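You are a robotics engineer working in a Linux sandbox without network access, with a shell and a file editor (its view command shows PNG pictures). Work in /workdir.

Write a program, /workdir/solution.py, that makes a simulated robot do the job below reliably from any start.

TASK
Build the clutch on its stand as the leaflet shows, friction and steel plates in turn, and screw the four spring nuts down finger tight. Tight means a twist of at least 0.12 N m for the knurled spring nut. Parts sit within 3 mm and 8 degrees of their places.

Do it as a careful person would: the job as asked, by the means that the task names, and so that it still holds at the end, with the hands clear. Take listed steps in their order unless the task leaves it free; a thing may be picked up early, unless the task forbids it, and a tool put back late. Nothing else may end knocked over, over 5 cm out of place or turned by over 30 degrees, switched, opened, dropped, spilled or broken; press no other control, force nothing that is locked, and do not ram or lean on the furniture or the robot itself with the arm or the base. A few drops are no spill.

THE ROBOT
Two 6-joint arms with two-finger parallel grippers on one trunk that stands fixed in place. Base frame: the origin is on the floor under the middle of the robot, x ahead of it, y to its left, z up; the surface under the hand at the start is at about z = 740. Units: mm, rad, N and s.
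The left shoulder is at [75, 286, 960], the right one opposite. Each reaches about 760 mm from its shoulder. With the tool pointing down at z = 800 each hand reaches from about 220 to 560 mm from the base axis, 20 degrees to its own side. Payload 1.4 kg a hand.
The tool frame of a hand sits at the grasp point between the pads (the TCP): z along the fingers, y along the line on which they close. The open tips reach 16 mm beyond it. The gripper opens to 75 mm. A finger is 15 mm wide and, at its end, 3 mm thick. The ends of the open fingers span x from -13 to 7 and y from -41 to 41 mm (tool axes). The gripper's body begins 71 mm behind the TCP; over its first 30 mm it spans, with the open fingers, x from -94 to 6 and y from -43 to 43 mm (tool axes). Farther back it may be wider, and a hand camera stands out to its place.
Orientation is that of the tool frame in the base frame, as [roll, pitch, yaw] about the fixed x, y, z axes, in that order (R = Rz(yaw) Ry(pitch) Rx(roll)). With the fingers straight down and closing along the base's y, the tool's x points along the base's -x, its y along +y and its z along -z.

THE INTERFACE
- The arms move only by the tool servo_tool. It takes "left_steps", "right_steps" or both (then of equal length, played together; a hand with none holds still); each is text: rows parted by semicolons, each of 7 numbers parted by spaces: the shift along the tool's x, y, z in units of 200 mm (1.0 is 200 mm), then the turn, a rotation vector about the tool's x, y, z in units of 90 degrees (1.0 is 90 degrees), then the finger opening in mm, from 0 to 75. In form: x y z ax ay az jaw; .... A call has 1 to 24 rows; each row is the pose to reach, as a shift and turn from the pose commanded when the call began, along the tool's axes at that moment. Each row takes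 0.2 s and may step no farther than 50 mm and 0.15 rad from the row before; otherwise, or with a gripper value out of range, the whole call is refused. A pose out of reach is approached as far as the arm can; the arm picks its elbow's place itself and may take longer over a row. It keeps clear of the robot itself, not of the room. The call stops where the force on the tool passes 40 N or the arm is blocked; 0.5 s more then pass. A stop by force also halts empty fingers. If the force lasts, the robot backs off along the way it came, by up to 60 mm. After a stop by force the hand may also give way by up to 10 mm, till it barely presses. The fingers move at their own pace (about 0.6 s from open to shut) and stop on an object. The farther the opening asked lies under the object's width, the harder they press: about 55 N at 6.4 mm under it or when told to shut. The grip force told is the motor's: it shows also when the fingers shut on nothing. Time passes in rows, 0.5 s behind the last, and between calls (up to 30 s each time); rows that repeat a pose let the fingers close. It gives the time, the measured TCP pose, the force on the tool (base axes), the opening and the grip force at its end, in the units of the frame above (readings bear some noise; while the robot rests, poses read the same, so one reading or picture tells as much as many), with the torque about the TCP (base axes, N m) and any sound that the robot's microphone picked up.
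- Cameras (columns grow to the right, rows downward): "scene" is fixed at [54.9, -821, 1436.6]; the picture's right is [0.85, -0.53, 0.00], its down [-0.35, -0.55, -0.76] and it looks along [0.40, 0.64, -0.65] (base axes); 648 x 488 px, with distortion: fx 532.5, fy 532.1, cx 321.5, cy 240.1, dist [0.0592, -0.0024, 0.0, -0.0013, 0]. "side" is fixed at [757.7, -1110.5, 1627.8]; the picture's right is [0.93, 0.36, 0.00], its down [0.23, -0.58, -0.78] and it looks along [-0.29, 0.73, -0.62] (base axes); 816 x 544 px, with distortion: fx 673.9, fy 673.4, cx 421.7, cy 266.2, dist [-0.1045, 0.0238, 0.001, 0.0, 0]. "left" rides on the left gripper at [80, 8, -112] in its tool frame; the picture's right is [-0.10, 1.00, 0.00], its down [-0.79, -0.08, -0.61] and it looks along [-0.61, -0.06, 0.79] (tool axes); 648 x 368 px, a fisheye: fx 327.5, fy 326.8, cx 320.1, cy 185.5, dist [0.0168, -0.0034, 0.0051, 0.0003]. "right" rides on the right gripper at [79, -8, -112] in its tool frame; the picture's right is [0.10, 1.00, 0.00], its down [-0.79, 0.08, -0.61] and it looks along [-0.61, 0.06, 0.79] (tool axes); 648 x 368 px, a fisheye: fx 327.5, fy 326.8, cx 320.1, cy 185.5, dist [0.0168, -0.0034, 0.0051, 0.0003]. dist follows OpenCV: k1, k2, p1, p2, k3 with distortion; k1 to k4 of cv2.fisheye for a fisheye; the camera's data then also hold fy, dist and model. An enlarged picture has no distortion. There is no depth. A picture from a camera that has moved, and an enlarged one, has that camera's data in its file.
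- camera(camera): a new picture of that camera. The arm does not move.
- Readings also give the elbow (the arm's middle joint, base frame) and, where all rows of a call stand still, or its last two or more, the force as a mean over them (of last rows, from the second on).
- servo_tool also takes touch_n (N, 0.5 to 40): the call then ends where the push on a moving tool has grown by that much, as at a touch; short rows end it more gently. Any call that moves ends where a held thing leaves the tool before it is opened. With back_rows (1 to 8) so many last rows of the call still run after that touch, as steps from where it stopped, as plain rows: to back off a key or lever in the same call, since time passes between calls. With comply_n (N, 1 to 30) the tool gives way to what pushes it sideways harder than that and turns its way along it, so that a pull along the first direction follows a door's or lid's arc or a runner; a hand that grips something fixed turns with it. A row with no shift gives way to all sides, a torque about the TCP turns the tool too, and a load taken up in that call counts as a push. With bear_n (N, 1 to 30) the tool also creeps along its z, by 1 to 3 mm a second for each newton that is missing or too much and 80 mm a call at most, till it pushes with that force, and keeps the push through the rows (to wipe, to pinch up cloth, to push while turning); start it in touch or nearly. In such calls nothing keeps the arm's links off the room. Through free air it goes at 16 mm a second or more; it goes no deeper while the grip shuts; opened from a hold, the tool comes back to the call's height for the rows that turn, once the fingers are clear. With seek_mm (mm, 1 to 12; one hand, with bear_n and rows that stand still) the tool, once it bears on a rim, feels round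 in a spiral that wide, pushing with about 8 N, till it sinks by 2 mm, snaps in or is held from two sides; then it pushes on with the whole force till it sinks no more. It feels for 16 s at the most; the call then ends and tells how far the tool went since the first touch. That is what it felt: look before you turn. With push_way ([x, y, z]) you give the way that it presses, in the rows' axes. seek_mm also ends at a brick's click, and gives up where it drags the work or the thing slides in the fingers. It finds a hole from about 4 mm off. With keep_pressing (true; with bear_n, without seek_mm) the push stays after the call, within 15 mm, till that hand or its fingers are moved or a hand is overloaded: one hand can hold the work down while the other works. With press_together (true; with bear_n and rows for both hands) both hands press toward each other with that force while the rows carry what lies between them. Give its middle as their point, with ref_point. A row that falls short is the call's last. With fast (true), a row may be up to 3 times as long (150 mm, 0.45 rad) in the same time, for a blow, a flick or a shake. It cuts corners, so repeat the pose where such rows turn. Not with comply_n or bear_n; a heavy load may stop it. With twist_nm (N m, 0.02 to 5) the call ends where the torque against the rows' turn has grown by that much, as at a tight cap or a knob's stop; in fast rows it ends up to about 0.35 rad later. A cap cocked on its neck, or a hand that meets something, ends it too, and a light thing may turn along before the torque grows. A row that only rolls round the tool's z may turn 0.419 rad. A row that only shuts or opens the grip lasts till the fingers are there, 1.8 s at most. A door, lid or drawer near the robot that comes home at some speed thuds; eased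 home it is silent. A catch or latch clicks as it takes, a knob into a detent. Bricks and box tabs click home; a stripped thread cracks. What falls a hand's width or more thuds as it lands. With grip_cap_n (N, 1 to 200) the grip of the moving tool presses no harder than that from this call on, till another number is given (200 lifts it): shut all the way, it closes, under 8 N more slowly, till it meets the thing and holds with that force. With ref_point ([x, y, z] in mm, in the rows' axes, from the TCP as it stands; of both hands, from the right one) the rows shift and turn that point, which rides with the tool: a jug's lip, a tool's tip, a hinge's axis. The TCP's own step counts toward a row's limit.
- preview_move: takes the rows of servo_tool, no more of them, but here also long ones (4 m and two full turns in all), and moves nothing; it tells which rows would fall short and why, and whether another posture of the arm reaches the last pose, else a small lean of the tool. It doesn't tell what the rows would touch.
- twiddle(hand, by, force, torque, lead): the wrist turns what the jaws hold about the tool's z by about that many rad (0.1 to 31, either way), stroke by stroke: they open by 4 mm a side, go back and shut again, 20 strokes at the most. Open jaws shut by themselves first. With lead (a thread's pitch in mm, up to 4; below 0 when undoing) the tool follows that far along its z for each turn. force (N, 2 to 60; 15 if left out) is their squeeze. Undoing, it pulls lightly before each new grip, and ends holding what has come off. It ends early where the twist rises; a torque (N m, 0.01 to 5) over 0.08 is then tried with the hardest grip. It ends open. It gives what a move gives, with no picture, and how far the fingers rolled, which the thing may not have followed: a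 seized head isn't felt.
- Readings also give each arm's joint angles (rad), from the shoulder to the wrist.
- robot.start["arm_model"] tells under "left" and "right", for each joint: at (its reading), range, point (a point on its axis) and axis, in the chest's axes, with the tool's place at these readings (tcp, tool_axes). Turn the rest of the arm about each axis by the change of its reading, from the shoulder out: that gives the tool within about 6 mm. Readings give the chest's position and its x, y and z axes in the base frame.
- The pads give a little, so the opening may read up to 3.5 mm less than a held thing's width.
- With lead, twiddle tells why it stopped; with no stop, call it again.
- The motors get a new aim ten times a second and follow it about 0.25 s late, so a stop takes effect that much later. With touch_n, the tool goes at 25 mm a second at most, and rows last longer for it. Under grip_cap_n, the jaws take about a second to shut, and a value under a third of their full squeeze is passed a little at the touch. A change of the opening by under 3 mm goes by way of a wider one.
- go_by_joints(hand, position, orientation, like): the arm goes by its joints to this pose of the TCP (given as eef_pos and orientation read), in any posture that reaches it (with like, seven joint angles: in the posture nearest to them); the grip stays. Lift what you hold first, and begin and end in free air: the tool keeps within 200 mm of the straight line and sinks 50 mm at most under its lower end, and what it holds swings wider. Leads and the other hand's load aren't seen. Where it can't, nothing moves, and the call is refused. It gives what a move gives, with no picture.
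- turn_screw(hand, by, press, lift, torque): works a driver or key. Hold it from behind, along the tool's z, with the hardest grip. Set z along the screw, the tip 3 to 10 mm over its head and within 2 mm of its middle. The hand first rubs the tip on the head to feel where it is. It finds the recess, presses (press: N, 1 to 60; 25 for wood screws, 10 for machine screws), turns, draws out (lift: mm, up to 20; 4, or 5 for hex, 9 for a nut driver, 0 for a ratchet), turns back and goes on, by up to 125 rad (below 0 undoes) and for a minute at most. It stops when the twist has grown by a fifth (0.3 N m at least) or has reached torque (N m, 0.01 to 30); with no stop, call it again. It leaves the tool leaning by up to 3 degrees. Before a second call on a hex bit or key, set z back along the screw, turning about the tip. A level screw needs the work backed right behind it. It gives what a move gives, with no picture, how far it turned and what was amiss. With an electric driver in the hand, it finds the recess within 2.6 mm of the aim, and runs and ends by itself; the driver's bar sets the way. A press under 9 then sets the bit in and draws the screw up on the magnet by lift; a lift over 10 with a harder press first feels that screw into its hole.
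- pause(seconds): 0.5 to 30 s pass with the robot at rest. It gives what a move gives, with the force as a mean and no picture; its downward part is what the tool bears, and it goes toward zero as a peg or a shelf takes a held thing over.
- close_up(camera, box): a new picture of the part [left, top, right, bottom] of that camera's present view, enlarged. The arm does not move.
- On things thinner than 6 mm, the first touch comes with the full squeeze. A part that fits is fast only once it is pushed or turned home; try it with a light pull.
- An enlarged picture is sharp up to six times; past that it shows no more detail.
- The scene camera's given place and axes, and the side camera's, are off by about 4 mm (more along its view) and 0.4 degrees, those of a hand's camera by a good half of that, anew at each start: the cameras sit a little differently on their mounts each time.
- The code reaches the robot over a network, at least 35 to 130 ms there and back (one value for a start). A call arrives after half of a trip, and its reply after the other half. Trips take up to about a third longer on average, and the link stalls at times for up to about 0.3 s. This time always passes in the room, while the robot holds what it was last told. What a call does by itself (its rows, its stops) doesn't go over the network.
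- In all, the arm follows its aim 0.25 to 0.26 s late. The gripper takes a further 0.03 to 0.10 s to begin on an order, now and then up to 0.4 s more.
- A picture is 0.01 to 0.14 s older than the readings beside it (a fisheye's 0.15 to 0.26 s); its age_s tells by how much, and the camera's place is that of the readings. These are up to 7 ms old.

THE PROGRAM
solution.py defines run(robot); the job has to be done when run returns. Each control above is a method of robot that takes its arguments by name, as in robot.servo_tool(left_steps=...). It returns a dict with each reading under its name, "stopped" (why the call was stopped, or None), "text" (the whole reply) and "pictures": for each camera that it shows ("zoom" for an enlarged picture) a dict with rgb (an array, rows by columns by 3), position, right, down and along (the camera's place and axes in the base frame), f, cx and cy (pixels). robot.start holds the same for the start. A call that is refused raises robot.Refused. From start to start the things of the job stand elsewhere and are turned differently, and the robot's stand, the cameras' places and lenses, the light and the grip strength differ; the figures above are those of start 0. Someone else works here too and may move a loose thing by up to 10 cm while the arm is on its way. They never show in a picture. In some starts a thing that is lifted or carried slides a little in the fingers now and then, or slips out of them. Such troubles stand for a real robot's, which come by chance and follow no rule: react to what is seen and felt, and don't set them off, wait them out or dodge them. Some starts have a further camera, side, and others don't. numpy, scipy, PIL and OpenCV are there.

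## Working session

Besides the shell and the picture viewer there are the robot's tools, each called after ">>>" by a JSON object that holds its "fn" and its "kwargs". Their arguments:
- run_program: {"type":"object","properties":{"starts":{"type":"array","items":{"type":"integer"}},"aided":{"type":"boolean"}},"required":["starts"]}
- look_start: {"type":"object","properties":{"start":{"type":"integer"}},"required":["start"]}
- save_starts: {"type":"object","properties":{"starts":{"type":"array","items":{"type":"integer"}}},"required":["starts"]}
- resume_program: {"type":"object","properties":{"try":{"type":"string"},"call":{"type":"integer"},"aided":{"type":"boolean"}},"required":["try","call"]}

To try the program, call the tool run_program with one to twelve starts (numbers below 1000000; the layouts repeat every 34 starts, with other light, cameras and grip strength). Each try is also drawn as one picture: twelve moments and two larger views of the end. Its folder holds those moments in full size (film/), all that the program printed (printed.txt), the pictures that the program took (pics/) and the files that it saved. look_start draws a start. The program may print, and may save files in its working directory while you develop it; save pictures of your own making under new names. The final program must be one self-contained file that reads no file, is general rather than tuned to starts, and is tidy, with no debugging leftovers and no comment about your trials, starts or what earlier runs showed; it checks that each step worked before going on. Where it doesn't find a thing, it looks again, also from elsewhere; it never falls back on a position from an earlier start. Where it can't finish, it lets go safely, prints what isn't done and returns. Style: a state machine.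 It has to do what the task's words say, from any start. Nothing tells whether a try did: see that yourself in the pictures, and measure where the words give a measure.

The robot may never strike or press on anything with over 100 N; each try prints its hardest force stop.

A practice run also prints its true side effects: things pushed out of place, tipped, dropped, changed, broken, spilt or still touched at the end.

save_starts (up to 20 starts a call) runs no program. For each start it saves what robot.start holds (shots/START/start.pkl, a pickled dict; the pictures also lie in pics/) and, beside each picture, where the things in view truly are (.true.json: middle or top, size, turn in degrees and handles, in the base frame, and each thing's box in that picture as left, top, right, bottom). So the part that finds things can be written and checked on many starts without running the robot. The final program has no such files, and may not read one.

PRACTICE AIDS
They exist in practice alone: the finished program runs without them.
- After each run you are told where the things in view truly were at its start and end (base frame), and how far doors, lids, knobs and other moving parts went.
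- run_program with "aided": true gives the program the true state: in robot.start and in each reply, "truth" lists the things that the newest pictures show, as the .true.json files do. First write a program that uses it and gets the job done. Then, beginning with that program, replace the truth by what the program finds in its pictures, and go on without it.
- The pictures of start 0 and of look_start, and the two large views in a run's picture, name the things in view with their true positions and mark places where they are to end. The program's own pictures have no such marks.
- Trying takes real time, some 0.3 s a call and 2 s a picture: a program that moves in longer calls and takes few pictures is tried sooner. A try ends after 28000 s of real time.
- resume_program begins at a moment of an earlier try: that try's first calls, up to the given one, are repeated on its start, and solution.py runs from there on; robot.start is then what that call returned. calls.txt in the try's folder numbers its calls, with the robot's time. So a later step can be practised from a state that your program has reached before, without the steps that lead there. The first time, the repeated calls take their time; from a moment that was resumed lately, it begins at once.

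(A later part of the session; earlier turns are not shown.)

```bash
cd /workdir; cat src/j_job.py; cat exp/log.py exp/dev.py exp/L.py
```

```text
# ---------------------------------------------------------------------------
# The job, as a state machine. Each state's method returns the next state.
# ---------------------------------------------------------------------------

class State(Enum):
    PREPARE = auto()  # learn how the cameras and arms sit, and where the stand is
    SURVEY = auto()   # look over the bench for the parts
    CHOOSE = auto()   # choose the next part, the arm and the grasp
    LOOK = auto()     # look closely at that part and what is about it
    PICK = auto()     # take it
    STAGE = auto()    # set it down where it can be taken better
    FIT = auto()      # put it in its place on the stand
    CHECK = auto()    # see whether it sits there
    SCREW = auto()    # turn a nut down till it is tight
    RECOVER = auto()  # get the hand free after a trouble
    FINISH = auto()   # let go, clear the hands away and report
    DONE = auto()


class Job(Fitter):
    PATIENCE = 14  # troubles borne in one step

    def __init__(self, robot):
        super().__init__(robot)
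        self.plan = None
        self.placed = None  # the part that was let go on the stand, until it is seen to sit there
        self.tight = False  # whether that part is a nut whose twist has risen
        self.fresh = []     # the parts in the last close look
        self.hints = []     # places at which to look first for a lost part
        self.misses = []    # the grasps that were tried in this step
        self.troubles = self.looks = self.surveys = 0

    @property
    def step(self):
        return STEPS[len(self.room.built)]

    def needed(self, kind):
        return sum(step.kind is kind for step in STEPS[len(self.room.built):])

    def known(self, kind):
        return [part for part in self.room.loose if part.kind is kind]

    def run(self, state=State.PREPARE):
        while state is not State.DONE:
            state = self.advance(state)

    def advance(self, state):
        try:
            state = getattr(self, state.name.lower())()
        except (Trouble, self.robot.Refused) as trouble:
            print("%s: %s" % (state.name.capitalize(), trouble))
            self.troubles += 1
            state = State.RECOVER
        return State.FINISH if self.troubles > self.PATIENCE and state is not State.DONE else state

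    def prepare(self):
        if not self.sightings:
            for arm in self.arms:
                arm.find_fingers()
            self.use(self.arms[1 - self.troubles % 2])
            self.find_stand()
        self.room.leaflet = UNSEEN_LEAFLET
        for arm in sorted(self.arms, key=lambda arm: arm is not self.arm):
            self.use(arm)
            self.calibrate()
        return State.SURVEY

    def glance(self, point, distance, yaw=None):
        """A wide picture of the bench about a point, or None if the arm can't get there."""
        try:
            self.face(point, distance, yaw, 0, 75)
        except Unreachable:
            return None
        view = self.arm.look()
        if self.home(view, self.room.fixture, point, [10, 10, 4, 1, 1, 1.5], 25, 1.5) and not self.surveys:
            self.sightings.append((self.arm, self.arm.links, inv(view.eye), point, 0.5))
        return view

    def notice(self, view):
        """Takes what a picture shows into the list of loose parts. Tells which parts are new in it."""
        room, found, kept = self.room, detect(view, self.room), []
        for part in room.loose:
            if plain(view, part) and not part.on_stand:
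                part.match /= 2
        for part in distinct(found + room.loose):
            lacking = sum(other.kind is part.kind for other in kept) < self.needed(part.kind)
            if part.match > (0.2 if lacking else 0.5):
                kept.append(part)
        room.loose = kept
        return [part for part in found if part in kept]

    def viewpoints(self):
        """Where to look, and with which arm: at the hints, then along the bench; more finely after the first time."""
        for point in self.hints:
            for yaw in (-35, 35):
                arm = min(self.arms, key=lambda arm: norm(arm.span(point)) - 100 * (arm is self.arm))
                yield arm, point, 330, arm.bearing(point) + yaw
        xs, ys, distance = ((-230, -90, 70), (80, 240, 400), 280) if self.surveys else ((-165, 30), (110, 330), 370)
        for arm in sorted(self.arms, key=lambda arm: arm is not self.arm):
            for k, y in enumerate(ys):
                for x in xs[::(-1) ** k]:
                    yield arm, np.array([x, y if arm is self.left else -y, BOARD_TOP]), distance, 0

    def survey(self):
        views = []
        for arm, point, distance, yaw in self.viewpoints():
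            self.use(arm)
            view = self.glance(point, distance, yaw)
            if view and not self.surveys:
                views.append(view)
            elif view:
                self.fresh = self.notice(view) * (self.looks > 2)
                if all(len(self.known(step.kind)) >= self.needed(step.kind) for step in STEPS):
                    break
        if views:
            self.adjust()
            self.room.leaflet = find_leaflet(views) or UNSEEN_LEAFLET
            for view in views:
                self.notice(view)
        self.hints, self.surveys = [], self.surveys + 1
        return State.CHOOSE

    def candidates(self):
        """Lists of the parts to take next, the most urgent first."""
        room, due = self.room, self.known(self.step.kind)
        astray = [part for part in room.loose if part.on_stand]
        if astray:
            yield astray
            return
        if self.step.kind is BASKET and self.troubles < 5:
            yield [part for part in room.loose if not part.kind.large and part.middle[0] > -20
                   and norm(part.middle) < 200 and hemmed_in(self.arms, room, part)]
        yield due
        yield [part for part in room.loose if part not in due and any(
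            norm(part.middle - other.middle) < part.kind.radius + other.kind.radius + 45 for other in due)]

    def choose(self):
        if len(self.room.built) == len(STEPS):
            return State.FINISH
        for parts in self.candidates():
            plans = [make_plan(self.room, arm, self.builder, self.step, part, self.misses)
                     for part in parts for arm in self.arms]
            plans = [plan for plan in plans if plan.grasp]
            if plans:
                break
        else:
            print("Choose: no %s is seen within reach" % self.step.kind.name)
            self.troubles += 3
            return State.SURVEY

        def ready(plan):
            return plan.part.on_stand or plan.part in self.fresh and plan.arm is self.arm

        self.plan = max(plans, key=lambda plan: plan.rating + 3 * self.looks * ready(plan) + 2 * (plan.arm is self.arm))
        return State.PICK if ready(self.plan) else State.LOOK

    def look(self):
        part, large = self.plan.part, self.plan.part.kind.large
        self.looks += 1
        self.troubles += self.looks > 4
        self.use(self.plan.arm)
        self.face(part.middle, 230 if large else 200, hand_yaw(part.T @ self.plan.grasp.local), 5, 75)
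        view = self.arm.look(part.middle, 100 if large else 75)
        self.home(view, self.room.fixture, part.middle, [8, 8, 3, 0.5, 0.5, 1], 20, 1)
        self.room.loose.remove(part)
        self.fresh = self.notice(view)
        if any(other.kind is part.kind and norm(other.middle - part.middle) < 100 for other in self.fresh):
            return State.CHOOSE
        self.hints = [part.middle]
        return State.SURVEY

    def pick(self):
        plan = self.plan
        self.looks, self.fresh = 0, []
        self.misses.append((plan.arm, plan.part.T @ plan.grasp.local))
        self.troubles += len(self.misses) > 4
        self.use(plan.arm)
        self.take(plan.part, plan.grasp)
        return State.FIT if plan.spot is None else State.STAGE

    def stage(self):
        arm, room = self.arm, self.room
        arm.frame = arm.calibrated
        self.held.T = arm.tool @ self.hold
        spots = free_spots(room, arm, self.builder, self.held)
        spot, _ = best_spot(room, arm, spots, self.held, self.hold, self.width)
        if spot is None:
            spot = any_spot(room, arm, spots, self.held, self.hold)
        self.set_down(spot)
        return State.CHOOSE

    def fit(self):
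        arm, room, step, part = self.arm, self.room, self.step, self.held

        def tool(height):
            return raised(step.datum(room), height - step.seat) @ place @ inv(self.hold)

        arm.frame = arm.calibrated
        place, rating = best_place(room, arm, step, self.hold, self.width)
        if rating > 0:
            vantage = tool(room.top + APPROACH)
            if step.kind in (BASKET, HUB, PRESSURE_PLATE):
                vantage = self.first_clear([vantage @ pose((0, y, z)) for z in (-6, -25, -45) for y in (115, -115, 90, -90)])
            self.go(vantage)
            arm.settle(vantage, tries=1)
            self.see_hold()
            self.see_site(step.mate)
            place, rating = best_place(room, arm, step, self.hold, self.width, place)
        if rating <= 0:
            return State.STAGE
        twist = 0
        if step.kind is NUT:
            post = (step.datum(room) @ place)[:3, 3]
            first, last = sweep(room, arm, post, hand_tilt(tool(0)))
            first = min(first, max(arm.bearing(post) + 30, last + 70))
            place, twist = place @ spin(first - hand_yaw(tool(0))), min(first - last, 70)
        above = tool(room.top + APPROACH)
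        if norm(step_to(arm.tool, above) * [1, 1, 1, 100, 100, 100]) > 15:
            arm.rush(arm.line(raised(above, 3), 3))
            arm.settle(above, tries=1)
        if step.kind.large:
            arm.settle(tool(room.top + 8), (1.5, 2.5), tries=3)

        heights = np.arange(step.release[0], step.release[1] + 0.1, 0.5)
        clear = room.space([tool(height) for height in heights], hand_points(self.width + 2 * LET_GO)) > 1.2
        release, seat = heights[clear.argmax() if clear.any() else -1], step.datum(room) @ place
        if step.gate is None:
            self.line_up(raised(seat, release + 1 - step.seat), step.within, 0)
        else:
            self.enter(step, seat, release, twist)
        self.let_go(LET_GO)
        part.T, self.placed, self.tight = seat, part, False
        room.loose.append(part)
        self.withdraw()
        return State.CHECK

    def check(self):
        room, step, part = self.room, self.step, self.placed
        seat, fits = pose((*part.T[:2, 3], step.seat), part.T[:3, :3]), []
        for turn in (0, 45, -45):
            self.face(part.middle, 200 if step.kind.large else 160, self.arm.bearing(part.middle) + turn,
                      10 if step.kind.large else 25, 75)
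            view = self.see_site()
            view.neighbours = room.assembly
            fits.append(find_placed(view, step, seat))
            if fits[-1].match > 0.25 and sits(step, seat, fits[-1].T, step.kind is NUT and not self.tight):
                break
        else:
            self.placed, fit = None, best_of(fits)
            part.T, part.match = fit.T, 1
            if fit.match > 0.25:
                raise Trouble("the %s is not seated" % step.kind.name)
            room.loose.remove(part)
            self.hints = [seat[:3, 3]]
            raise Trouble("the %s is not to be seen in its place" % step.kind.name)
        if step.kind is NUT and not self.tight:
            part.T = raised(seat, fits[-1].T[2, 3] - step.seat)
            return State.SCREW
        part.T = pose((*fits[-1].T[:2, 3], step.seat)) @ spin(yaw_of(fits[-1].T)) if step.kind.large else seat
        room.loose.remove(part)
        room.built.append(part)
        self.placed, self.misses, self.troubles = None, [], 0
        return State.CHOOSE

    def screw(self):
        nut = self.placed
        ways = [(arm, tilt, *sweep(self.room, arm, nut.middle, tilt)) for arm in self.arms for tilt in range(0, 41, 10)]
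        arm, tilt, first, last = max(ways, key=lambda way: way[2] - way[3] - way[1] / 2 + 20 * (way[0] is self.arm))
        angle = first - last
        if angle < 15:
            raise Trouble("the hand has no room to turn the nut")
        self.use(arm)
        arm.frame = arm.calibrated
        post = self.straddle(nut, (first + last) / 2, tilt)
        start = nut_pose(post, first, tilt)
        for _ in range(int(360 * (nut.T[2, 3] - self.step.seat) / PITCH / angle)):
            if self.stroke(start, post, angle, self.LIGHT_GRIP, 17, fast=True):
                raise Trouble("the hand met something while it turned the nut")
        for _ in range(int(1000 / angle)):
            if self.stroke(start, post, min(angle, 90), 0, 4, twist_nm=self.TWIST):
                self.tight = True
                break
        arm.grip(self.CLEAR_OF_NUT)
        nut.T = raised(nut.T, self.step.seat - nut.T[2, 3])
        self.withdraw()
        self.troubles += not self.tight
        return State.CHECK

    def recover(self):
        self.fresh = []
        if self.held:
            self.arm.grip(self.arm.jaw)
            if not self.holding():
                self.hints = [np.r_[self.arm.tool[:2, 3], BOARD_TOP]]
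                self.let_go(WIDE_GAP)
        elif self.placed and self.placed.kind is NUT:
            self.arm.grip(self.CLEAR_OF_NUT)
        self.withdraw()
        if self.held:
            return State.STAGE
        if self.placed:
            return State.CHECK
        if any(self.sighted(arm) < 2 for arm in self.arms):
            return State.PREPARE
        return State.SURVEY if self.hints or not self.surveys else State.CHOOSE

    def finish(self):
        for action in [self.stage] * self.holding() + [self.withdraw, self.park]:
            try:
                action()
            except (Trouble, self.robot.Refused) as trouble:
                print("Finish: %s" % trouble)
        left = [step.kind.name for step in STEPS[len(self.room.built):]]
        print("Not fitted: %s." % ", ".join(left) if left else "The clutch is built and its four nuts are tight.")
        return State.DONE


def run(robot):
    Job(robot).run()


# ----- development only: logging, snapshots, resuming -----
import json,glob
NAMES={'bronze bush':BUSH,'clutch basket':BASKET,'thrust washer':WASHER,'clutch hub':HUB,'friction plate':FRICTION_PLATE,'steel plate':STEEL_PLATE,'pressure plate':PRESSURE_PLATE,'release bearing':BEARING,'clutch spring':SPRING,'lifter pin':PIN,'knurled spring nut':NUT}
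import builtins
def print(*a,**k):
    with open('log.txt','a') as f: builtins.print(*a,file=f)
    if isinstance(a[0],str) and a[0].startswith(('END','Not fitted','The clutch')): builtins.print(*a)
class G: job=None; t0=time.time(); S=None; last=99; stop=None
def caller(skip=('home','see_clutch','held_at','w')):
    import sys
    f=sys._getframe(2); out=[]
    while f and len(out)<2:
        if f.f_code.co_name not in skip and not f.f_code.co_name.startswith('<'): out.append(f.f_code.co_name)
        f=f.f_back
    return '<'.join(out)
def true_of(kind,near,r=60):
    T=G.job.robot.truth
    if not T: return ''
    for t in T:
        if G.S is None and t['name']=='thrust washer': G.S=np.array([t['centre'][0]+187,t['centre'][1]-112,766.]); G.job.S=G.S
    if G.S is None: return ''
    c=[(np.array(t['centre'])-G.S,t) for t in T if NAMES.get(t['name']) is kind]
    c=sorted([x for x in c if norm(x[0]-near)<r],key=lambda x:norm(x[0]-near))[:1]
    return ' '.join('TRUE %s y%.0f t%.0f'%(p-EZ*kind.height/2,t['yaw'],t['tilt']) for p,t in c)
_look=Arm.look
def w(self,*a):
    v=_look(self,*a); j=G.job
    if j is not None:
        v.n=j.robot.n; p=j.robot.last['pictures']['zoom']
        cv2.imwrite('L%04d.jpg'%v.n,p['rgb'][...,::-1],[cv2.IMWRITE_JPEG_QUALITY,96,cv2.IMWRITE_JPEG_SAMPLING_FACTOR,cv2.IMWRITE_JPEG_SAMPLING_FACTOR_444])
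        pickle.dump(dict(f=v.f,cx=v.centre[0],cy=v.centre[1],eye=v.eye,tool=self.tool,frame=self.frame,opening=self.opening,who=caller(),side=self.side,
            held=j.held and (j.held.kind.name,j.hold),built=[(q.kind.name,q.T) for q in j.room.built],loose=[(q.kind.name,q.T,q.match) for q in j.room.loose],leaflet=j.room.leaflet,truth=j.robot.truth,args=a),open('L%04d.pk'%v.n,'wb'))
    return v
Arm.look=w
_register=register
def w(view,*a,**k):
    C,f=_register(view,*a,**k); j=G.job; s=''
    if j.held: T=C@j.arm.tool@j.hold; s='held %s %s'%(T[:3,3],true_of(j.held.kind,T[:3,3]))
    print('   L%d %s m=%.2f n=%d'%(view.n,caller(),f.match,f.count),step_to(pose(a[1]),f.T)/[1,1,1,DEG,DEG,DEG],s); return C,f
register=w
def wrapm(cls,name,after):
    old=getattr(cls,name)
    def w(self,*a,**k):
        before=dict(hold=getattr(self,'hold',None),T=[p.T for p in G.job.room.built]); r=old(self,*a,**k); after(self,r,before,*a,**k); return r
    setattr(cls,name,w)
def pp(p): return '%s%s t%.0f y%.0f m%.2f'%(p.kind.name.replace(' ','_'),p.middle.round(),tilt_of(p.T),yaw_of(p.T) if p.upright else p.heading,p.match)
wrapm(Fitter,'see_hold',lambda s,r,b:print('   L%d hold'%s.robot.n,step_to(s.arm.tool@b['hold'],s.held.T)/[1,1,1,DEG,DEG,DEG],'tilt %.1f open %.1f sq %.0f'%(tilt_of(s.held.T),s.arm.opening,s.arm.squeeze),true_of(s.held.kind,s.held.T[:3,3])))
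wrapm(Fitter,'see_play',lambda s,r,b,v,m:print('   mate',m.name,[(step_to(T,p.T)/[1,1,1,DEG,DEG,DEG])[[0,1,5]] for T,p in zip(b['T'],s.room.built) if p.kind is m],[show(p.T)[[0,1,5]] for p in s.room.fitted(m)],true_of(m,EZ*30)))
wrapm(Fitter,'has_slid',lambda s,r,b,v:r and print('   SLID'))
wrapm(Fitter,'line_up',lambda s,r,b,goal,*a:print('   lined up',goal[:3,3],step_to(goal,s.arm.tool@s.hold)/[1,1,1,DEG,DEG,DEG]))
wrapm(Arm,'sink',lambda s,r,b,h:print('   sink left %.1f'%r,s.force))
wrapm(Fitter,'stroke',lambda s,r,b,start,post,angle,jaw,*a,**k:print('   stroke jaw %.0f'%jaw,r,'yaw %.0f of %.0f..%.0f'%(hand_yaw(s.arm.tool),hand_yaw(start),hand_yaw(start)-angle),(s.arm.tool-nut_pose(post,hand_yaw(s.arm.tool),hand_tilt(start)))[:3,3],'open %.1f sq %.0f tz %.2f'%(s.arm.opening,s.arm.squeeze,s.arm.torque[2]),s.arm.force,[l for l in s.robot.last['text'].split('\n') if 'sound' in l] or ''))
wrapm(Job,'notice',lambda s,r,b,v:print('   L%d found'%v.n,'; '.join(pp(p) for p in r)))
_let_go=Fitter.let_go
def w(s,gap):
    T=s.arm.tool@s.hold; print('   let go at',T[:3,3],'tilt %.0f'%tilt_of(T),s.arm.force); _let_go(s,gap)
Fitter.let_go=w
_find_placed=find_placed
def w(view,step,seat):
    f=_find_placed(view,step,seat); print('   L%d placed m=%.2f n=%d'%(view.n,f.match,f.count),step_to(seat,f.T)/[1,1,1,DEG,DEG,DEG],true_of(step.kind,f.T[:3,3]+EZ*step.kind.height/2,30)); return f
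find_placed=w
def drive(j,state):
    G.job=j; G.S=getattr(j,'S',None)
    while state is not State.DONE:
        j.n=j.robot.n; j.state=state.name; dump(j,'s%04d_%s.pkl'%(j.n,state.name))
        if len(j.room.built)>=G.last or G.stop and G.stop(j,state): print('STOP'); break
        extra=''
        if state in(State.LOOK,State.PICK):
            p=j.plan; T=p.part.T@p.grasp.local; extra='%s %s r%.0f yaw %.0f tilt %.0f w%.0f%s %s'%(p.arm.side,pp(p.part),p.rating,hand_yaw(T),hand_tilt(T),p.grasp.width,' stage' if p.spot is not None else '',true_of(p.part.kind,p.part.middle,25))
        print('[%d] t%.0f w%.0f #%d %s'%(j.n,j.robot.t,time.time()-G.t0,len(j.room.built),state.name),extra,flush=True)
        was=state; state=j.advance(state)
        if was is State.SURVEY: print('   known','; '.join(pp(p) for p in j.room.loose),'leaflet',show(j.room.leaflet[0])[[0,1,5]],round(j.room.leaflet[1]))
        if was is State.PREPARE: print('   calib',show(inv(j.room.trunk)),len(j.sightings),[a.offsets/DEG for a in j.arms])
    print('END built %d calls %d t %.0f wall %.0f cpu %.0f'%(len(j.room.built),j.robot.n,j.robot.t,time.time()-G.t0,time.process_time()))
def resume(robot,run,call):
    path=sorted(glob.glob('/workdir/runs/%03d_*/s%04d_*.pkl'%(run,call)),key=os.path.getmtime)[0] if isinstance(run,int) else sorted(glob.glob('/workdir/runs/%s/s%04d_*.pkl'%(run,call)),key=os.path.getmtime)[0]
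    robot=Rec(robot,call); j=load(open(path,'rb').read(),robot); G.job=j; G.S=getattr(j,'S',None); return j,State[j.state]
def run(robot):
    robot=Rec(robot); G.t0=time.time(); drive(Job(robot),State.PREPARE)


import pickle,os,base64,zlib,io,time
np.set_printoptions(precision=1,suppress=True,linewidth=220)
class Rec:
    """logs calls; n counts them as calls.txt does"""
    def __init__(s,r,n=0): s.r=r; s.start=r.start; s.Refused=r.Refused; s.n=n; s.t=0; s.truth=r.start.get('truth'); s.log=[]
    def __getattr__(s,name):
        if name.startswith('__'): raise AttributeError
        def call(**kw):
            r=getattr(s.r,name)(**kw); s.n+=1; s.t=r.get('t',s.t); s.last=r
            if r.get('pictures') and r.get('truth'): s.truth=r['truth']
            if r.get('stopped'): print('  [%d] stopped:'%s.n,r['stopped'])
            return r
        return call
def dump(job,name):
    rob=job.robot
    class P(pickle.Pickler):
        def persistent_id(s,o):
            if o is rob: return 'robot'
            if isinstance(o,(Kind,Shape)): return [k for k,v in globals().items() if v is o][0]
            if isinstance(o,type) and o.__name__ in globals() and o.__module__==Kind.__module__: return o.__name__
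    b=io.BytesIO(); P(b,2).dump(job); open(name,'wb').write(b.getvalue())
def load(data,robot):
    class U(pickle.Unpickler):
        def persistent_load(s,k): return robot if k=='robot' else globals()[k]
    return U(io.BytesIO(data)).load()
def overlay(view,items,name):
    im=np.clip(view.rgb*1.2,0,255).astype(np.uint8)
    for body,T in items:
        P,px,n=view.outline(body,T)
        if not len(P): continue
        off,st=view.nearest_edges(px,n,2)
        for u,o,s in zip(px,off,st):
            x,y=np.round(u).astype(int); im[y:y+2,x:x+2]=(0,255,0) if s>0 and abs(o)<1.0 else (255,0,255)
    cv2.imwrite(name+'.jpg',im[...,::-1])
def show(T): return step_to(np.eye(4),T)/[1,1,1,DEG,DEG,DEG]
"""dev: load a saved look"""
exec(open('/workdir/lib.py').read())
KINDS={k.name:k for k in (BUSH,BASKET,WASHER,HUB,FRICTION_PLATE,STEEL_PLATE,PRESSURE_PLATE,BEARING,SPRING,NUT,PIN)}
def load_look(run,n):
    f='/workdir/runs/%s/L%04d'%(run,n); d=pickle.load(open(f+'.pk','rb')); d['rgb']=cv2.imread(f+'.jpg')[...,::-1]
    v=View(d,d['eye'],[(sh,d['tool']@T) for sh,T in fingers(d['opening'])+alone(PALM)]+[(TRUNK,d['frame'])])
    room=Room(); room.leaflet=d['leaflet']; room.trunk=d['frame']
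    room.built=[Part(KINDS[k],T) for k,T in d['built']]; room.loose=[Part(KINDS[k],T,m) for k,T,m in d['loose']]
    held=d['held'] and Part(KINDS[d['held'][0]],d['tool']@d['held'][1])
    return v,room,held,d
def looks(run,who=''):
    out=[]
    for f in sorted(glob.glob('/workdir/runs/%s/L*.pk'%run)):
        if who in pickle.load(open(f,'rb'))['who']: out.append(int(f[-7:-3]))
    return out
```

```bash
cd /workdir; cat src/d_arm.py src/e_room.py
```

```text
# ---------------------------------------------------------------------------
# One arm: soft joints with friction, read at the motors, and a camera on the hand.
# ---------------------------------------------------------------------------

class Trouble(Exception):
    """A step did not work out."""


class Unreachable(Trouble):
    """The arm can't get to a pose, and has not tried."""


class Arm:
    FRICTION = np.array([0.33, 0.9, 0.8, 0.7, 0.45, 0.4]) * DEG  # how far each joint trails its aim
    QUIVER = np.array([0.35, 0.9, -0.75, 0.6, 0.45, 0.4]) * DEG  # a wobble that frees the joints of it
    BACKLASH = np.array([0.14, 0, 0, 0, 0, 0.08]) * DEG          # how far each link trails its motor
    SWING = 2, 2, 1.7, 1.4, 1.1, 0.7, 0
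    WIDE = 140, 0, 507, 367

    def __init__(self, robot, side):
        start = robot.start
        self.robot, self.side = robot, side
        self.chain = Chain(start["arm_model"][side], np.array(start["chest position"]))
        self.q = self.chain.zero
        self.play, self.sag = np.zeros(6), np.zeros(6)
        self.read(start)
        self.aim = self.q.copy()
        self.jaw = float(np.clip(self.opening, 0, 75))
        self.offsets = np.zeros(6)
        self.calibrated = self.frame = pose((-480, 0, -766))
        picture = start["pictures"].get(side) or robot.camera(camera=side)["pictures"][side]
        self.mount = inv(self.chain.tool(self.q)) @ eye_of(picture)
        self.lens = picture["f"], np.array([picture["cx"], picture["cy"]]), np.array(picture["rgb"].shape[1::-1])

    def read(self, reply):
        R = Rotation.from_euler("xyz", reply[self.side + "_orientation"]).as_matrix()
        rough = np.array(reply[self.side + "_joint angles"])[Chain.JOINTS]
        q, reached = self.chain.solve(pose(reply[self.side + "_eef_pos"], R)[None], rough)
        q = q[0] if reached[0] and np.abs(q[0] - rough).max() < DEG else rough
        self.play = np.clip(self.play - (q - self.q), -self.BACKLASH, self.BACKLASH)
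        self.q = q
        self.opening = reply[self.side + "_opening"]
        self.squeeze = reply[self.side + "_gripper_force"]
        self.force = np.array(reply[self.side + "_ft_force"])
        self.torque = np.array(reply[self.side + "_ft_torque"])

    @property
    def links(self):
        return self.q + self.play

    @property
    def tool(self):
        return self.tool_at(self.links)

    def tool_at(self, links):
        return self.frame @ self.chain.tool(links + self.offsets)

    def span(self, point):
        """The level vector from the arm's base to the point."""
        return (point - carry(self.frame, self.chain.points[0])) * (1, 1, 0)

    def bearing(self, point):
        dx, dy, _ = self.span(point)
        return np.arctan2(dy, dx) / DEG

    def solve(self, targets, seed=None):
        """Link angles that bring the true tool to the targets, and the degrees to spare at the limits."""
        targets = inv(self.frame) @ np.array(targets).reshape(-1, 4, 4)
        q, reached = self.chain.solve(targets, None if seed is None else seed + self.offsets)
        q -= self.offsets
        elbow = self.chain.frames(q)[1][:, 1:4]
        bend = np.arccos((unit(elbow[:, 1] - elbow[:, 0]) * unit(elbow[:, 2] - elbow[:, 1])).sum(1).clip(-1, 1))
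        spare = np.minimum(np.minimum(q - self.chain.low, self.chain.high - q).min(1) / DEG - 3, bend / DEG - 22)
        return q, np.where(reached, spare, -90)

    def angles_for(self, targets):
        for seed in (self.links, None):
            q, spare = self.solve(targets, seed)
            if spare.min() > -2:
                return q
        raise Unreachable("a pose is out of reach")

    def send(self, aims, jaws=None, **options):
        """Plays joint aims as rows, splitting steps that are too long. Tells why it stopped, if it did."""
        jaws = np.broadcast_to(self.jaw if jaws is None else np.clip(jaws, 0, 75), len(aims))
        limit = np.array([47, 0.14]) * (3 if options.get("fast") else 1)
        rows, last = [], self.aim
        for aim, jaw in zip(aims, jaws):
            count = 1
            while True:
                piece = np.linspace(last, aim, count + 1)
                T = self.chain.tool(piece)
                step = inv(T[:-1]) @ T[1:]
                length = max(norm(step[:, :3, 3], axis=1).max() / limit[0],
                             norm(rotvec(step[:, :3, :3]), axis=1).max() / limit[1])
                if length <= 1:
                    break
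                count = max(count + 1, int(count * length))
            rows += [(q, jaw) for q in piece[1:]]
            last = aim
        for first in range(0, len(rows), 24):
            batch = rows[first:first + 24]
            steps = inv(self.chain.tool(self.aim)) @ self.chain.tool(np.array([q for q, _ in batch]))
            numbers = np.c_[steps[:, :3, 3] / 200, rotvec(steps[:, :3, :3]) / (np.pi / 2), [j for _, j in batch]]
            text = "; ".join(" ".join("%.6f" % x for x in row) for row in numbers)
            reply = self.robot.servo_tool(**{self.side + "_steps": text}, **options)
            self.read(reply)
            self.aim, self.jaw = batch[-1]
            stopped = reply["stopped"] or ("out of reach" in reply["text"] and "out of reach")
            if stopped:
                self.aim = self.q.copy()
                return stopped
        return None

    def move(self, aims, jaws=None, **options):
        stopped = self.send(aims, jaws, **options)
        if stopped:
            raise Trouble(stopped)

    def grip(self, jaw, **options):
        self.move([self.aim] * 2, jaw, **options)

    def line(self, target, count):
        """Link angles along the straight line to target."""
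        start = self.tool
        return self.angles_for([nudged(start, step_to(start, target) * k / count) for k in range(1, count + 1)])

    def rush(self, path, jaw=None):
        """Goes along the link angles to within a few mm, aiming beyond each by the joints' friction."""
        path = np.array(path)
        ways = np.clip(np.diff(np.vstack([self.links, path]), axis=0) / (0.5 * DEG), -1, 1)
        self.move(np.repeat(path + self.sag + ways * self.FRICTION, 2, axis=0), jaw)

    def quiver(self, path, jaw=None):
        """Goes along the link angles, one to a row, with a wobble that dies away at the end."""
        swing = np.r_[np.full(len(path), self.SWING[0]), self.SWING]
        swing[-2::-2] *= -1
        path = np.vstack([path] + [path[-1]] * len(self.SWING))
        self.move(path + self.sag + swing[:, None] * self.QUIVER, jaw)
        self.play = np.zeros(6)

    def glide(self, target, jaw=None, pace=10):
        """Goes straight toward target, and tells how far from it the tool came to rest."""
        self.quiver(self.line(target, int(np.clip(norm(target[:3, 3] - self.tool[:3, 3]) / pace + 1, 1, 16))), jaw)
        return self.tool[:3, 3] - target[:3, 3]

    def settle(self, target, within=(0.8, 1.0), jaw=None, tries=4, gain=0.6):
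        """Comes to within so many mm, level and in height, of a target in free air."""
        goal = self.angles_for([target])[0]
        for _ in range(tries):
            long_way = norm(target[:3, 3] - self.tool[:3, 3]) > 8
            miss = self.glide(target, jaw)
            if norm(miss) > 50:
                raise Trouble("something is in the hand's way")
            self.aim = self.aim - (0.9 if norm(miss) > 5 else 0.25 if long_way else gain) * (goal - self.links)
            if norm(miss[:2]) < within[0] and abs(miss[2]) < within[1]:
                break
        return miss

    def nodded(self, links, height):
        """The link angles after the shoulder alone has raised the tool by height."""
        reach = norm(self.span(self.tool_at(links)[:3, 3])) - 20
        return links - np.eye(6)[1] * height / reach

    def poised(self, tool, height):
        """The pose from which a dip by height leads to the tool pose."""
        return self.tool_at(self.nodded(self.angles_for([tool])[0], height))

    def dip(self, depth, slack=True):
        """Lowers the tool by the shoulder alone, so that friction holds the other joints where they are."""
        before = self.tool[2, 3]
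        first = self.aim + np.eye(6)[1] * self.FRICTION[1] * slack
        self.move(np.linspace(first, self.nodded(first, -depth), 5))
        return before - self.tool[2, 3]

    def sink(self, height):
        """Dips the tool to a height, or till it rests on something. Tells how far above that height it is."""
        self.dip(max(self.tool[2, 3] - height - 1.2, 0))
        if self.tool[2, 3] > height + 1:
            self.dip(min(self.tool[2, 3] - height + 0.5, 4), False)
        return self.tool[2, 3] - height

    def ease(self):
        """Takes the shoulder's push off what the tool rests on, without raising the tool."""
        aim = self.aim.copy()
        aim[1] = min(aim[1], self.q[1] + self.sag[1] + self.FRICTION[1] / 2)
        self.move([aim] * 2)

    def arc(self, start, centre, angle, pace):
        """Joint aims that swing the tool from start about the upright line through centre, pace degrees a row."""
        angles = np.linspace(0, angle, max(int(np.ceil(abs(angle) / pace)), 1) + 1)
        path = self.angles_for([turned(start, a, centre) for a in angles])
        return list(path + np.clip(np.gradient(path, axis=0) / (0.4 * DEG), -1, 1) * self.FRICTION)

    def look(self, point=None, radius=None):
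        """An enlarged picture of the ball about point, or of the middle of the camera's view."""
        tool = self.tool
        eye, box = tool @ self.mount, self.WIDE
        if point is not None:
            f, centre, size = self.lens
            local = carry(inv(eye), point)
            middle = centre + f * np.arctan2(norm(local[:2]), local[2]) * unit(local[:2])
            half = np.clip(f * np.arctan(radius / norm(local)), 54, size[1] / 2 - 1)
            middle = np.clip(middle, half, size - 1 - half)
            box = np.r_[middle - half, middle + half]
        picture = self.robot.close_up(camera=self.side, box=[int(x) for x in box])["pictures"]["zoom"]
        hand = [(shape, tool @ T) for shape, T in fingers(self.opening) + alone(PALM)]
        return View(picture, eye, hand + [(TRUNK, self.frame)])

    def find_fingers(self):
        """Learns from the open fingers' outline how the camera sits on the hand."""
        view = self.look()
        view.eye, view.hand, body = self.mount, [], fingers(75)
        rough = scan(view, body, [ORIGIN], 7, 0.5)[0]
        fit = refine(view, body, rough.T, ORIGIN, [3, 3, 3, 0.3, 0.3, 0.3], (6, 4, 3, 2, 2))
        if fit.match > 0.4:
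            self.mount = inv(fit.T) @ self.mount
        return fit.match > 0.4


# ---------------------------------------------------------------------------
# The room: what stands where, and how much space it leaves the hand.
# ---------------------------------------------------------------------------

BLADE = np.array([(6.5, -60), (6, 15.5), (-4, 15.5), (-94, -42)])  # a finger's outline in the tool's x and z
HAND_BODY = np.array(  # points on the gripper's body, the camera and the wrist
    [(x, y, z) for x in (-94, -44, 8) for y in (-60, -30, 0, 30, 60) for z in (-55, -100)]
    + [(x, y, z) for x, z in ((45, -116), (88, -105), (102, -122), (85, -136)) for y in (-20, -7, 7, 20)]
    + [(-44 + 45 * np.cos(a), 45 * np.sin(a), z) for a in np.arange(6) * np.pi / 3 for z in (-150, -240)])


def pinch_point(tilt, reach):
    """The middle of the pads, in the tool's frame, at reach above their lowest point."""
    height = BLADE @ -np.array([np.sin(tilt * DEG), np.cos(tilt * DEG)])
    low = height.argmin()
    sides = [np.arange(low, -1, -1), np.arange(low, len(BLADE))]
    x, z = np.mean([[np.interp(height[low] + reach, height[side], BLADE[side, k]) for k in (0, 1)]
                    for side in sides], axis=0)
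    return np.array([x, 0, z])


def hand_points(opening):
    """Points on the whole hand, in the tool's frame."""
    along = np.array([0, 0.04, 0.08, 0.13, 0.2, 0.28, 0.36, 0.45, 0.55, 0.7, 0.85, 1])[:, None]
    x, z = np.vstack([BLADE[1] + along * (BLADE[0] - BLADE[1]), BLADE[2] + along * (BLADE[3] - BLADE[2]),
                      np.c_[np.zeros(7), np.linspace(15.5, -44, 7)]]).T
    back = np.interp(-z, [-15.5, 0, 12, 30, 48], [2.6, 5, 7, 14.5, 22])
    blades = [np.c_[x, side * (opening / 2 + y) + 0 * x, z] for side in (-1, 1) for y in (0, back)]
    return np.vstack(blades + [HAND_BODY])


def gap(aside, above):
    """The distance to a solid, from how far a point is beside it and above it. Below 0 is inside."""
    return np.hypot(np.maximum(aside, 0), np.maximum(above, 0)) + np.minimum(np.maximum(aside, above), 0)


def beside(box, points):
    return np.maximum(abs(points[..., 0] - box[0]) - box[2], abs(points[..., 1] - box[1]) - box[3])


def floor_at(point):
    return BOARD_TOP if beside(BOARD, point) < 0 else TABLE_TOP


class Part:
    def __init__(self, kind, T, match=0.0):
        self.kind, self.T, self.match = kind, T, match

    @property
    def middle(self):
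        return carry(self.T, EZ * self.kind.height / 2)

    @property
    def upright(self):
        return tilt_of(self.T) < 12

    @property
    def lean(self):
        """How far it is from standing. All small parts but the pin are alike at both ends."""
        return tilt_of(self.T) if self.kind is PIN or self.kind.large else min(tilt_of(self.T), 180 - tilt_of(self.T))

    def doubt(self, level, height, lean, turn):
        """These doubts of its pose, for a fit. A round part that stands has no turn to doubt."""
        return [level, level, height, lean, lean, turn if self.kind.period or self.lean > 12 else 0.2]

    @property
    def heading(self):
        """The yaw of the axis of a part that lies or leans."""
        return np.arctan2(self.T[1, 2], self.T[0, 2]) / DEG

    @property
    def on_stand(self):
        return norm(self.middle[:2]) < 58 and self.skin[:, 2].min() > 6

    @property
    def skin(self):
        return carry(self.T, self.kind.skin)

    def distance(self, points):
        x, y, z = carry(inv(self.T), points).T
        cx, cy, inner, outer, bottom, top = self.kind.bulk.T[..., None]
        radius = np.hypot(x - cx, y - cy)
        aside = np.maximum(radius - outer, np.where(inner > 0, inner - radius, -np.inf))
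        return gap(aside, z - top if self.upright else np.maximum(z - top, bottom - z)).min(0)


class Room:
    """The bench and the parts: loose ones, and those built onto the stand."""

    BASE = 0, 0, 61, 61, BOARD_TOP, 0
    SHAFT = [ring(0, 20.8, 0, 10), ring(0, 8.4, 0, 42.5)]
    ROOMY = 25   # more clearance than this is of no account
    CRUISE = 45  # no loose part is taller, wherever it may have been put

    def __init__(self):
        self.loose, self.built = [], []
        self.trunk = ORIGIN
        self.leaflet = None

    def fitted(self, kind):
        return [part for part in self.built if part.kind is kind]

    @property
    def top(self):
        return max([self.SHAFT[1][5]] + [part.T[2, 3] + part.kind.height for part in self.built])

    @property
    def assembly(self):
        return alone(STAND) + [(part.kind.shape, part.T) for part in self.built]

    @property
    def fixture(self):
        return self.assembly + alone(TRAY)

    def behind_leaflet(self, points):
        """How far points lie behind the plane of the leaning leaflet, and how far beside it."""
        x, y, z = np.moveaxis(carry(inv(self.leaflet[0]), points), -1, 0)
        return x - 0.34 * z, abs(y) - self.leaflet[1]

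    def clearance(self, points, floor):
        """For each set of points, the least distance to the things that rise above floor."""
        shape, points = points.shape[:-1], points.reshape(-1, 3)
        _, y, z = points.T
        own = carry(inv(self.trunk), points)
        shelf = gap(beside(SHELF, own), own[:, 2] - SHELF[5]) - 7
        shoulders = np.hypot(own[:, 0] - 75, abs(own[:, 1]) - 286) - 62
        bins = gap(np.minimum(y + BOARD[3] + 150, BOARD[3] + 45 - y), z - 90)
        least = np.minimum.reduce([shelf, shoulders, bins])
        if floor < TABLE_TOP:
            least = np.minimum(least, z - TABLE_TOP)
        if self.leaflet:
            behind, aside = self.behind_leaflet(points)
            least = np.minimum(least, gap(np.maximum(-behind, aside), z - 300))
        low = np.flatnonzero(z < 75 + self.ROOMY)
        points, nearest = points[low], least[low]
        x, y, z = points.T
        for box in [BOARD, BLOCK, self.BASE] + RAILS:
            near = (beside(box, points) < self.ROOMY) & (box[5] > floor)
            nearest[near] = np.minimum(nearest[near], gap(beside(box, points[near]), z[near] - box[5]))
        for cx, cy, _, outer, _, top in PEGS + [PEDESTAL] + self.SHAFT:
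            nearest = np.minimum(nearest, gap(np.hypot(x - cx, y - cy) - outer, z - top))
        for part in self.loose + self.built:
            cx, cy, cz = part.middle
            near = np.maximum.reduce([abs(x - cx), abs(y - cy), z - cz]) < part.kind.radius + self.ROOMY + 3
            nearest[near] = np.minimum(nearest[near], part.distance(points[near]))
        least[low] = nearest
        return least.reshape(shape).min(-1)

    def space(self, poses, points, floor=-np.inf):
        """The clearance of points that ride with the tool, at each of the poses."""
        poses = np.array(poses).reshape(-1, 4, 4)
        return self.clearance(points @ poses[:, :3, :3].transpose(0, 2, 1) + poses[:, None, :3, 3], floor)

    def in_sight(self, eye, point):
        """Whether nothing that is tall stands between the eye and the point."""
        line = point + np.arange(60, max(norm(eye - point), 61), 10)[:, None] * unit(eye - point)
        return self.clearance(line[None], BOARD_TOP)[0] > 0

    def route(self, arm, goal, points):
        """Link angles that lead the arm to the pose goal, as low as leaves it clear of the room."""
        def leeway(poses):
            lowest = (poses[:, 2, :3] @ points.T).min(1) + poses[:, 2, 3]
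            return np.minimum(self.space(poses, points), lowest - self.CRUISE + 22)

        start, end = arm.tool, arm.angles_for([goal])[0]
        ends = np.array([start, goal])
        needed = leeway(ends) - 1
        best = -np.inf, None
        for rise in (0, 20, 45, 75, 110, 150, 200):
            height = min(start[2, 3], goal[2, 3]) + rise
            path = [arm.links] + [q for T in ends for q in self.above(arm, T, height)] + [end]
            fine = np.vstack([np.linspace(a, b, int(np.abs(b - a).max() / (1.5 * DEG)) + 2)
                              for a, b in zip(path, path[1:])])
            poses = arm.tool_at(fine)
            away = norm(poses[:, None, :3, 3] - ends[:, :3, 3], axis=2)
            spare = (leeway(poses) - np.minimum((needed + away / 4).min(1), 22)).min()
            if spare >= 0:
                return path[1:]
            if spare > best[0]:
                best = spare, path[1:]
        if best[0] < -12:
            raise Unreachable("no clear way for the arm")
        return best[1]

    @staticmethod
    def above(arm, T, height):
        """The link angles, if any, for a pose that high over T, drawn in or out as far as reach demands."""
        if height < T[2, 3] + 5:
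            return []
        outward = carry(spin(arm.bearing(T[:3, 3])), EX)
        lift = EZ * (height - T[2, 3])
        q, spare = arm.solve([pose(lift + outward * d) @ T for d in (0, -15, 15, -30, 30, -50, -80, -120)])
        return list(q[spare > 0][:1])
```

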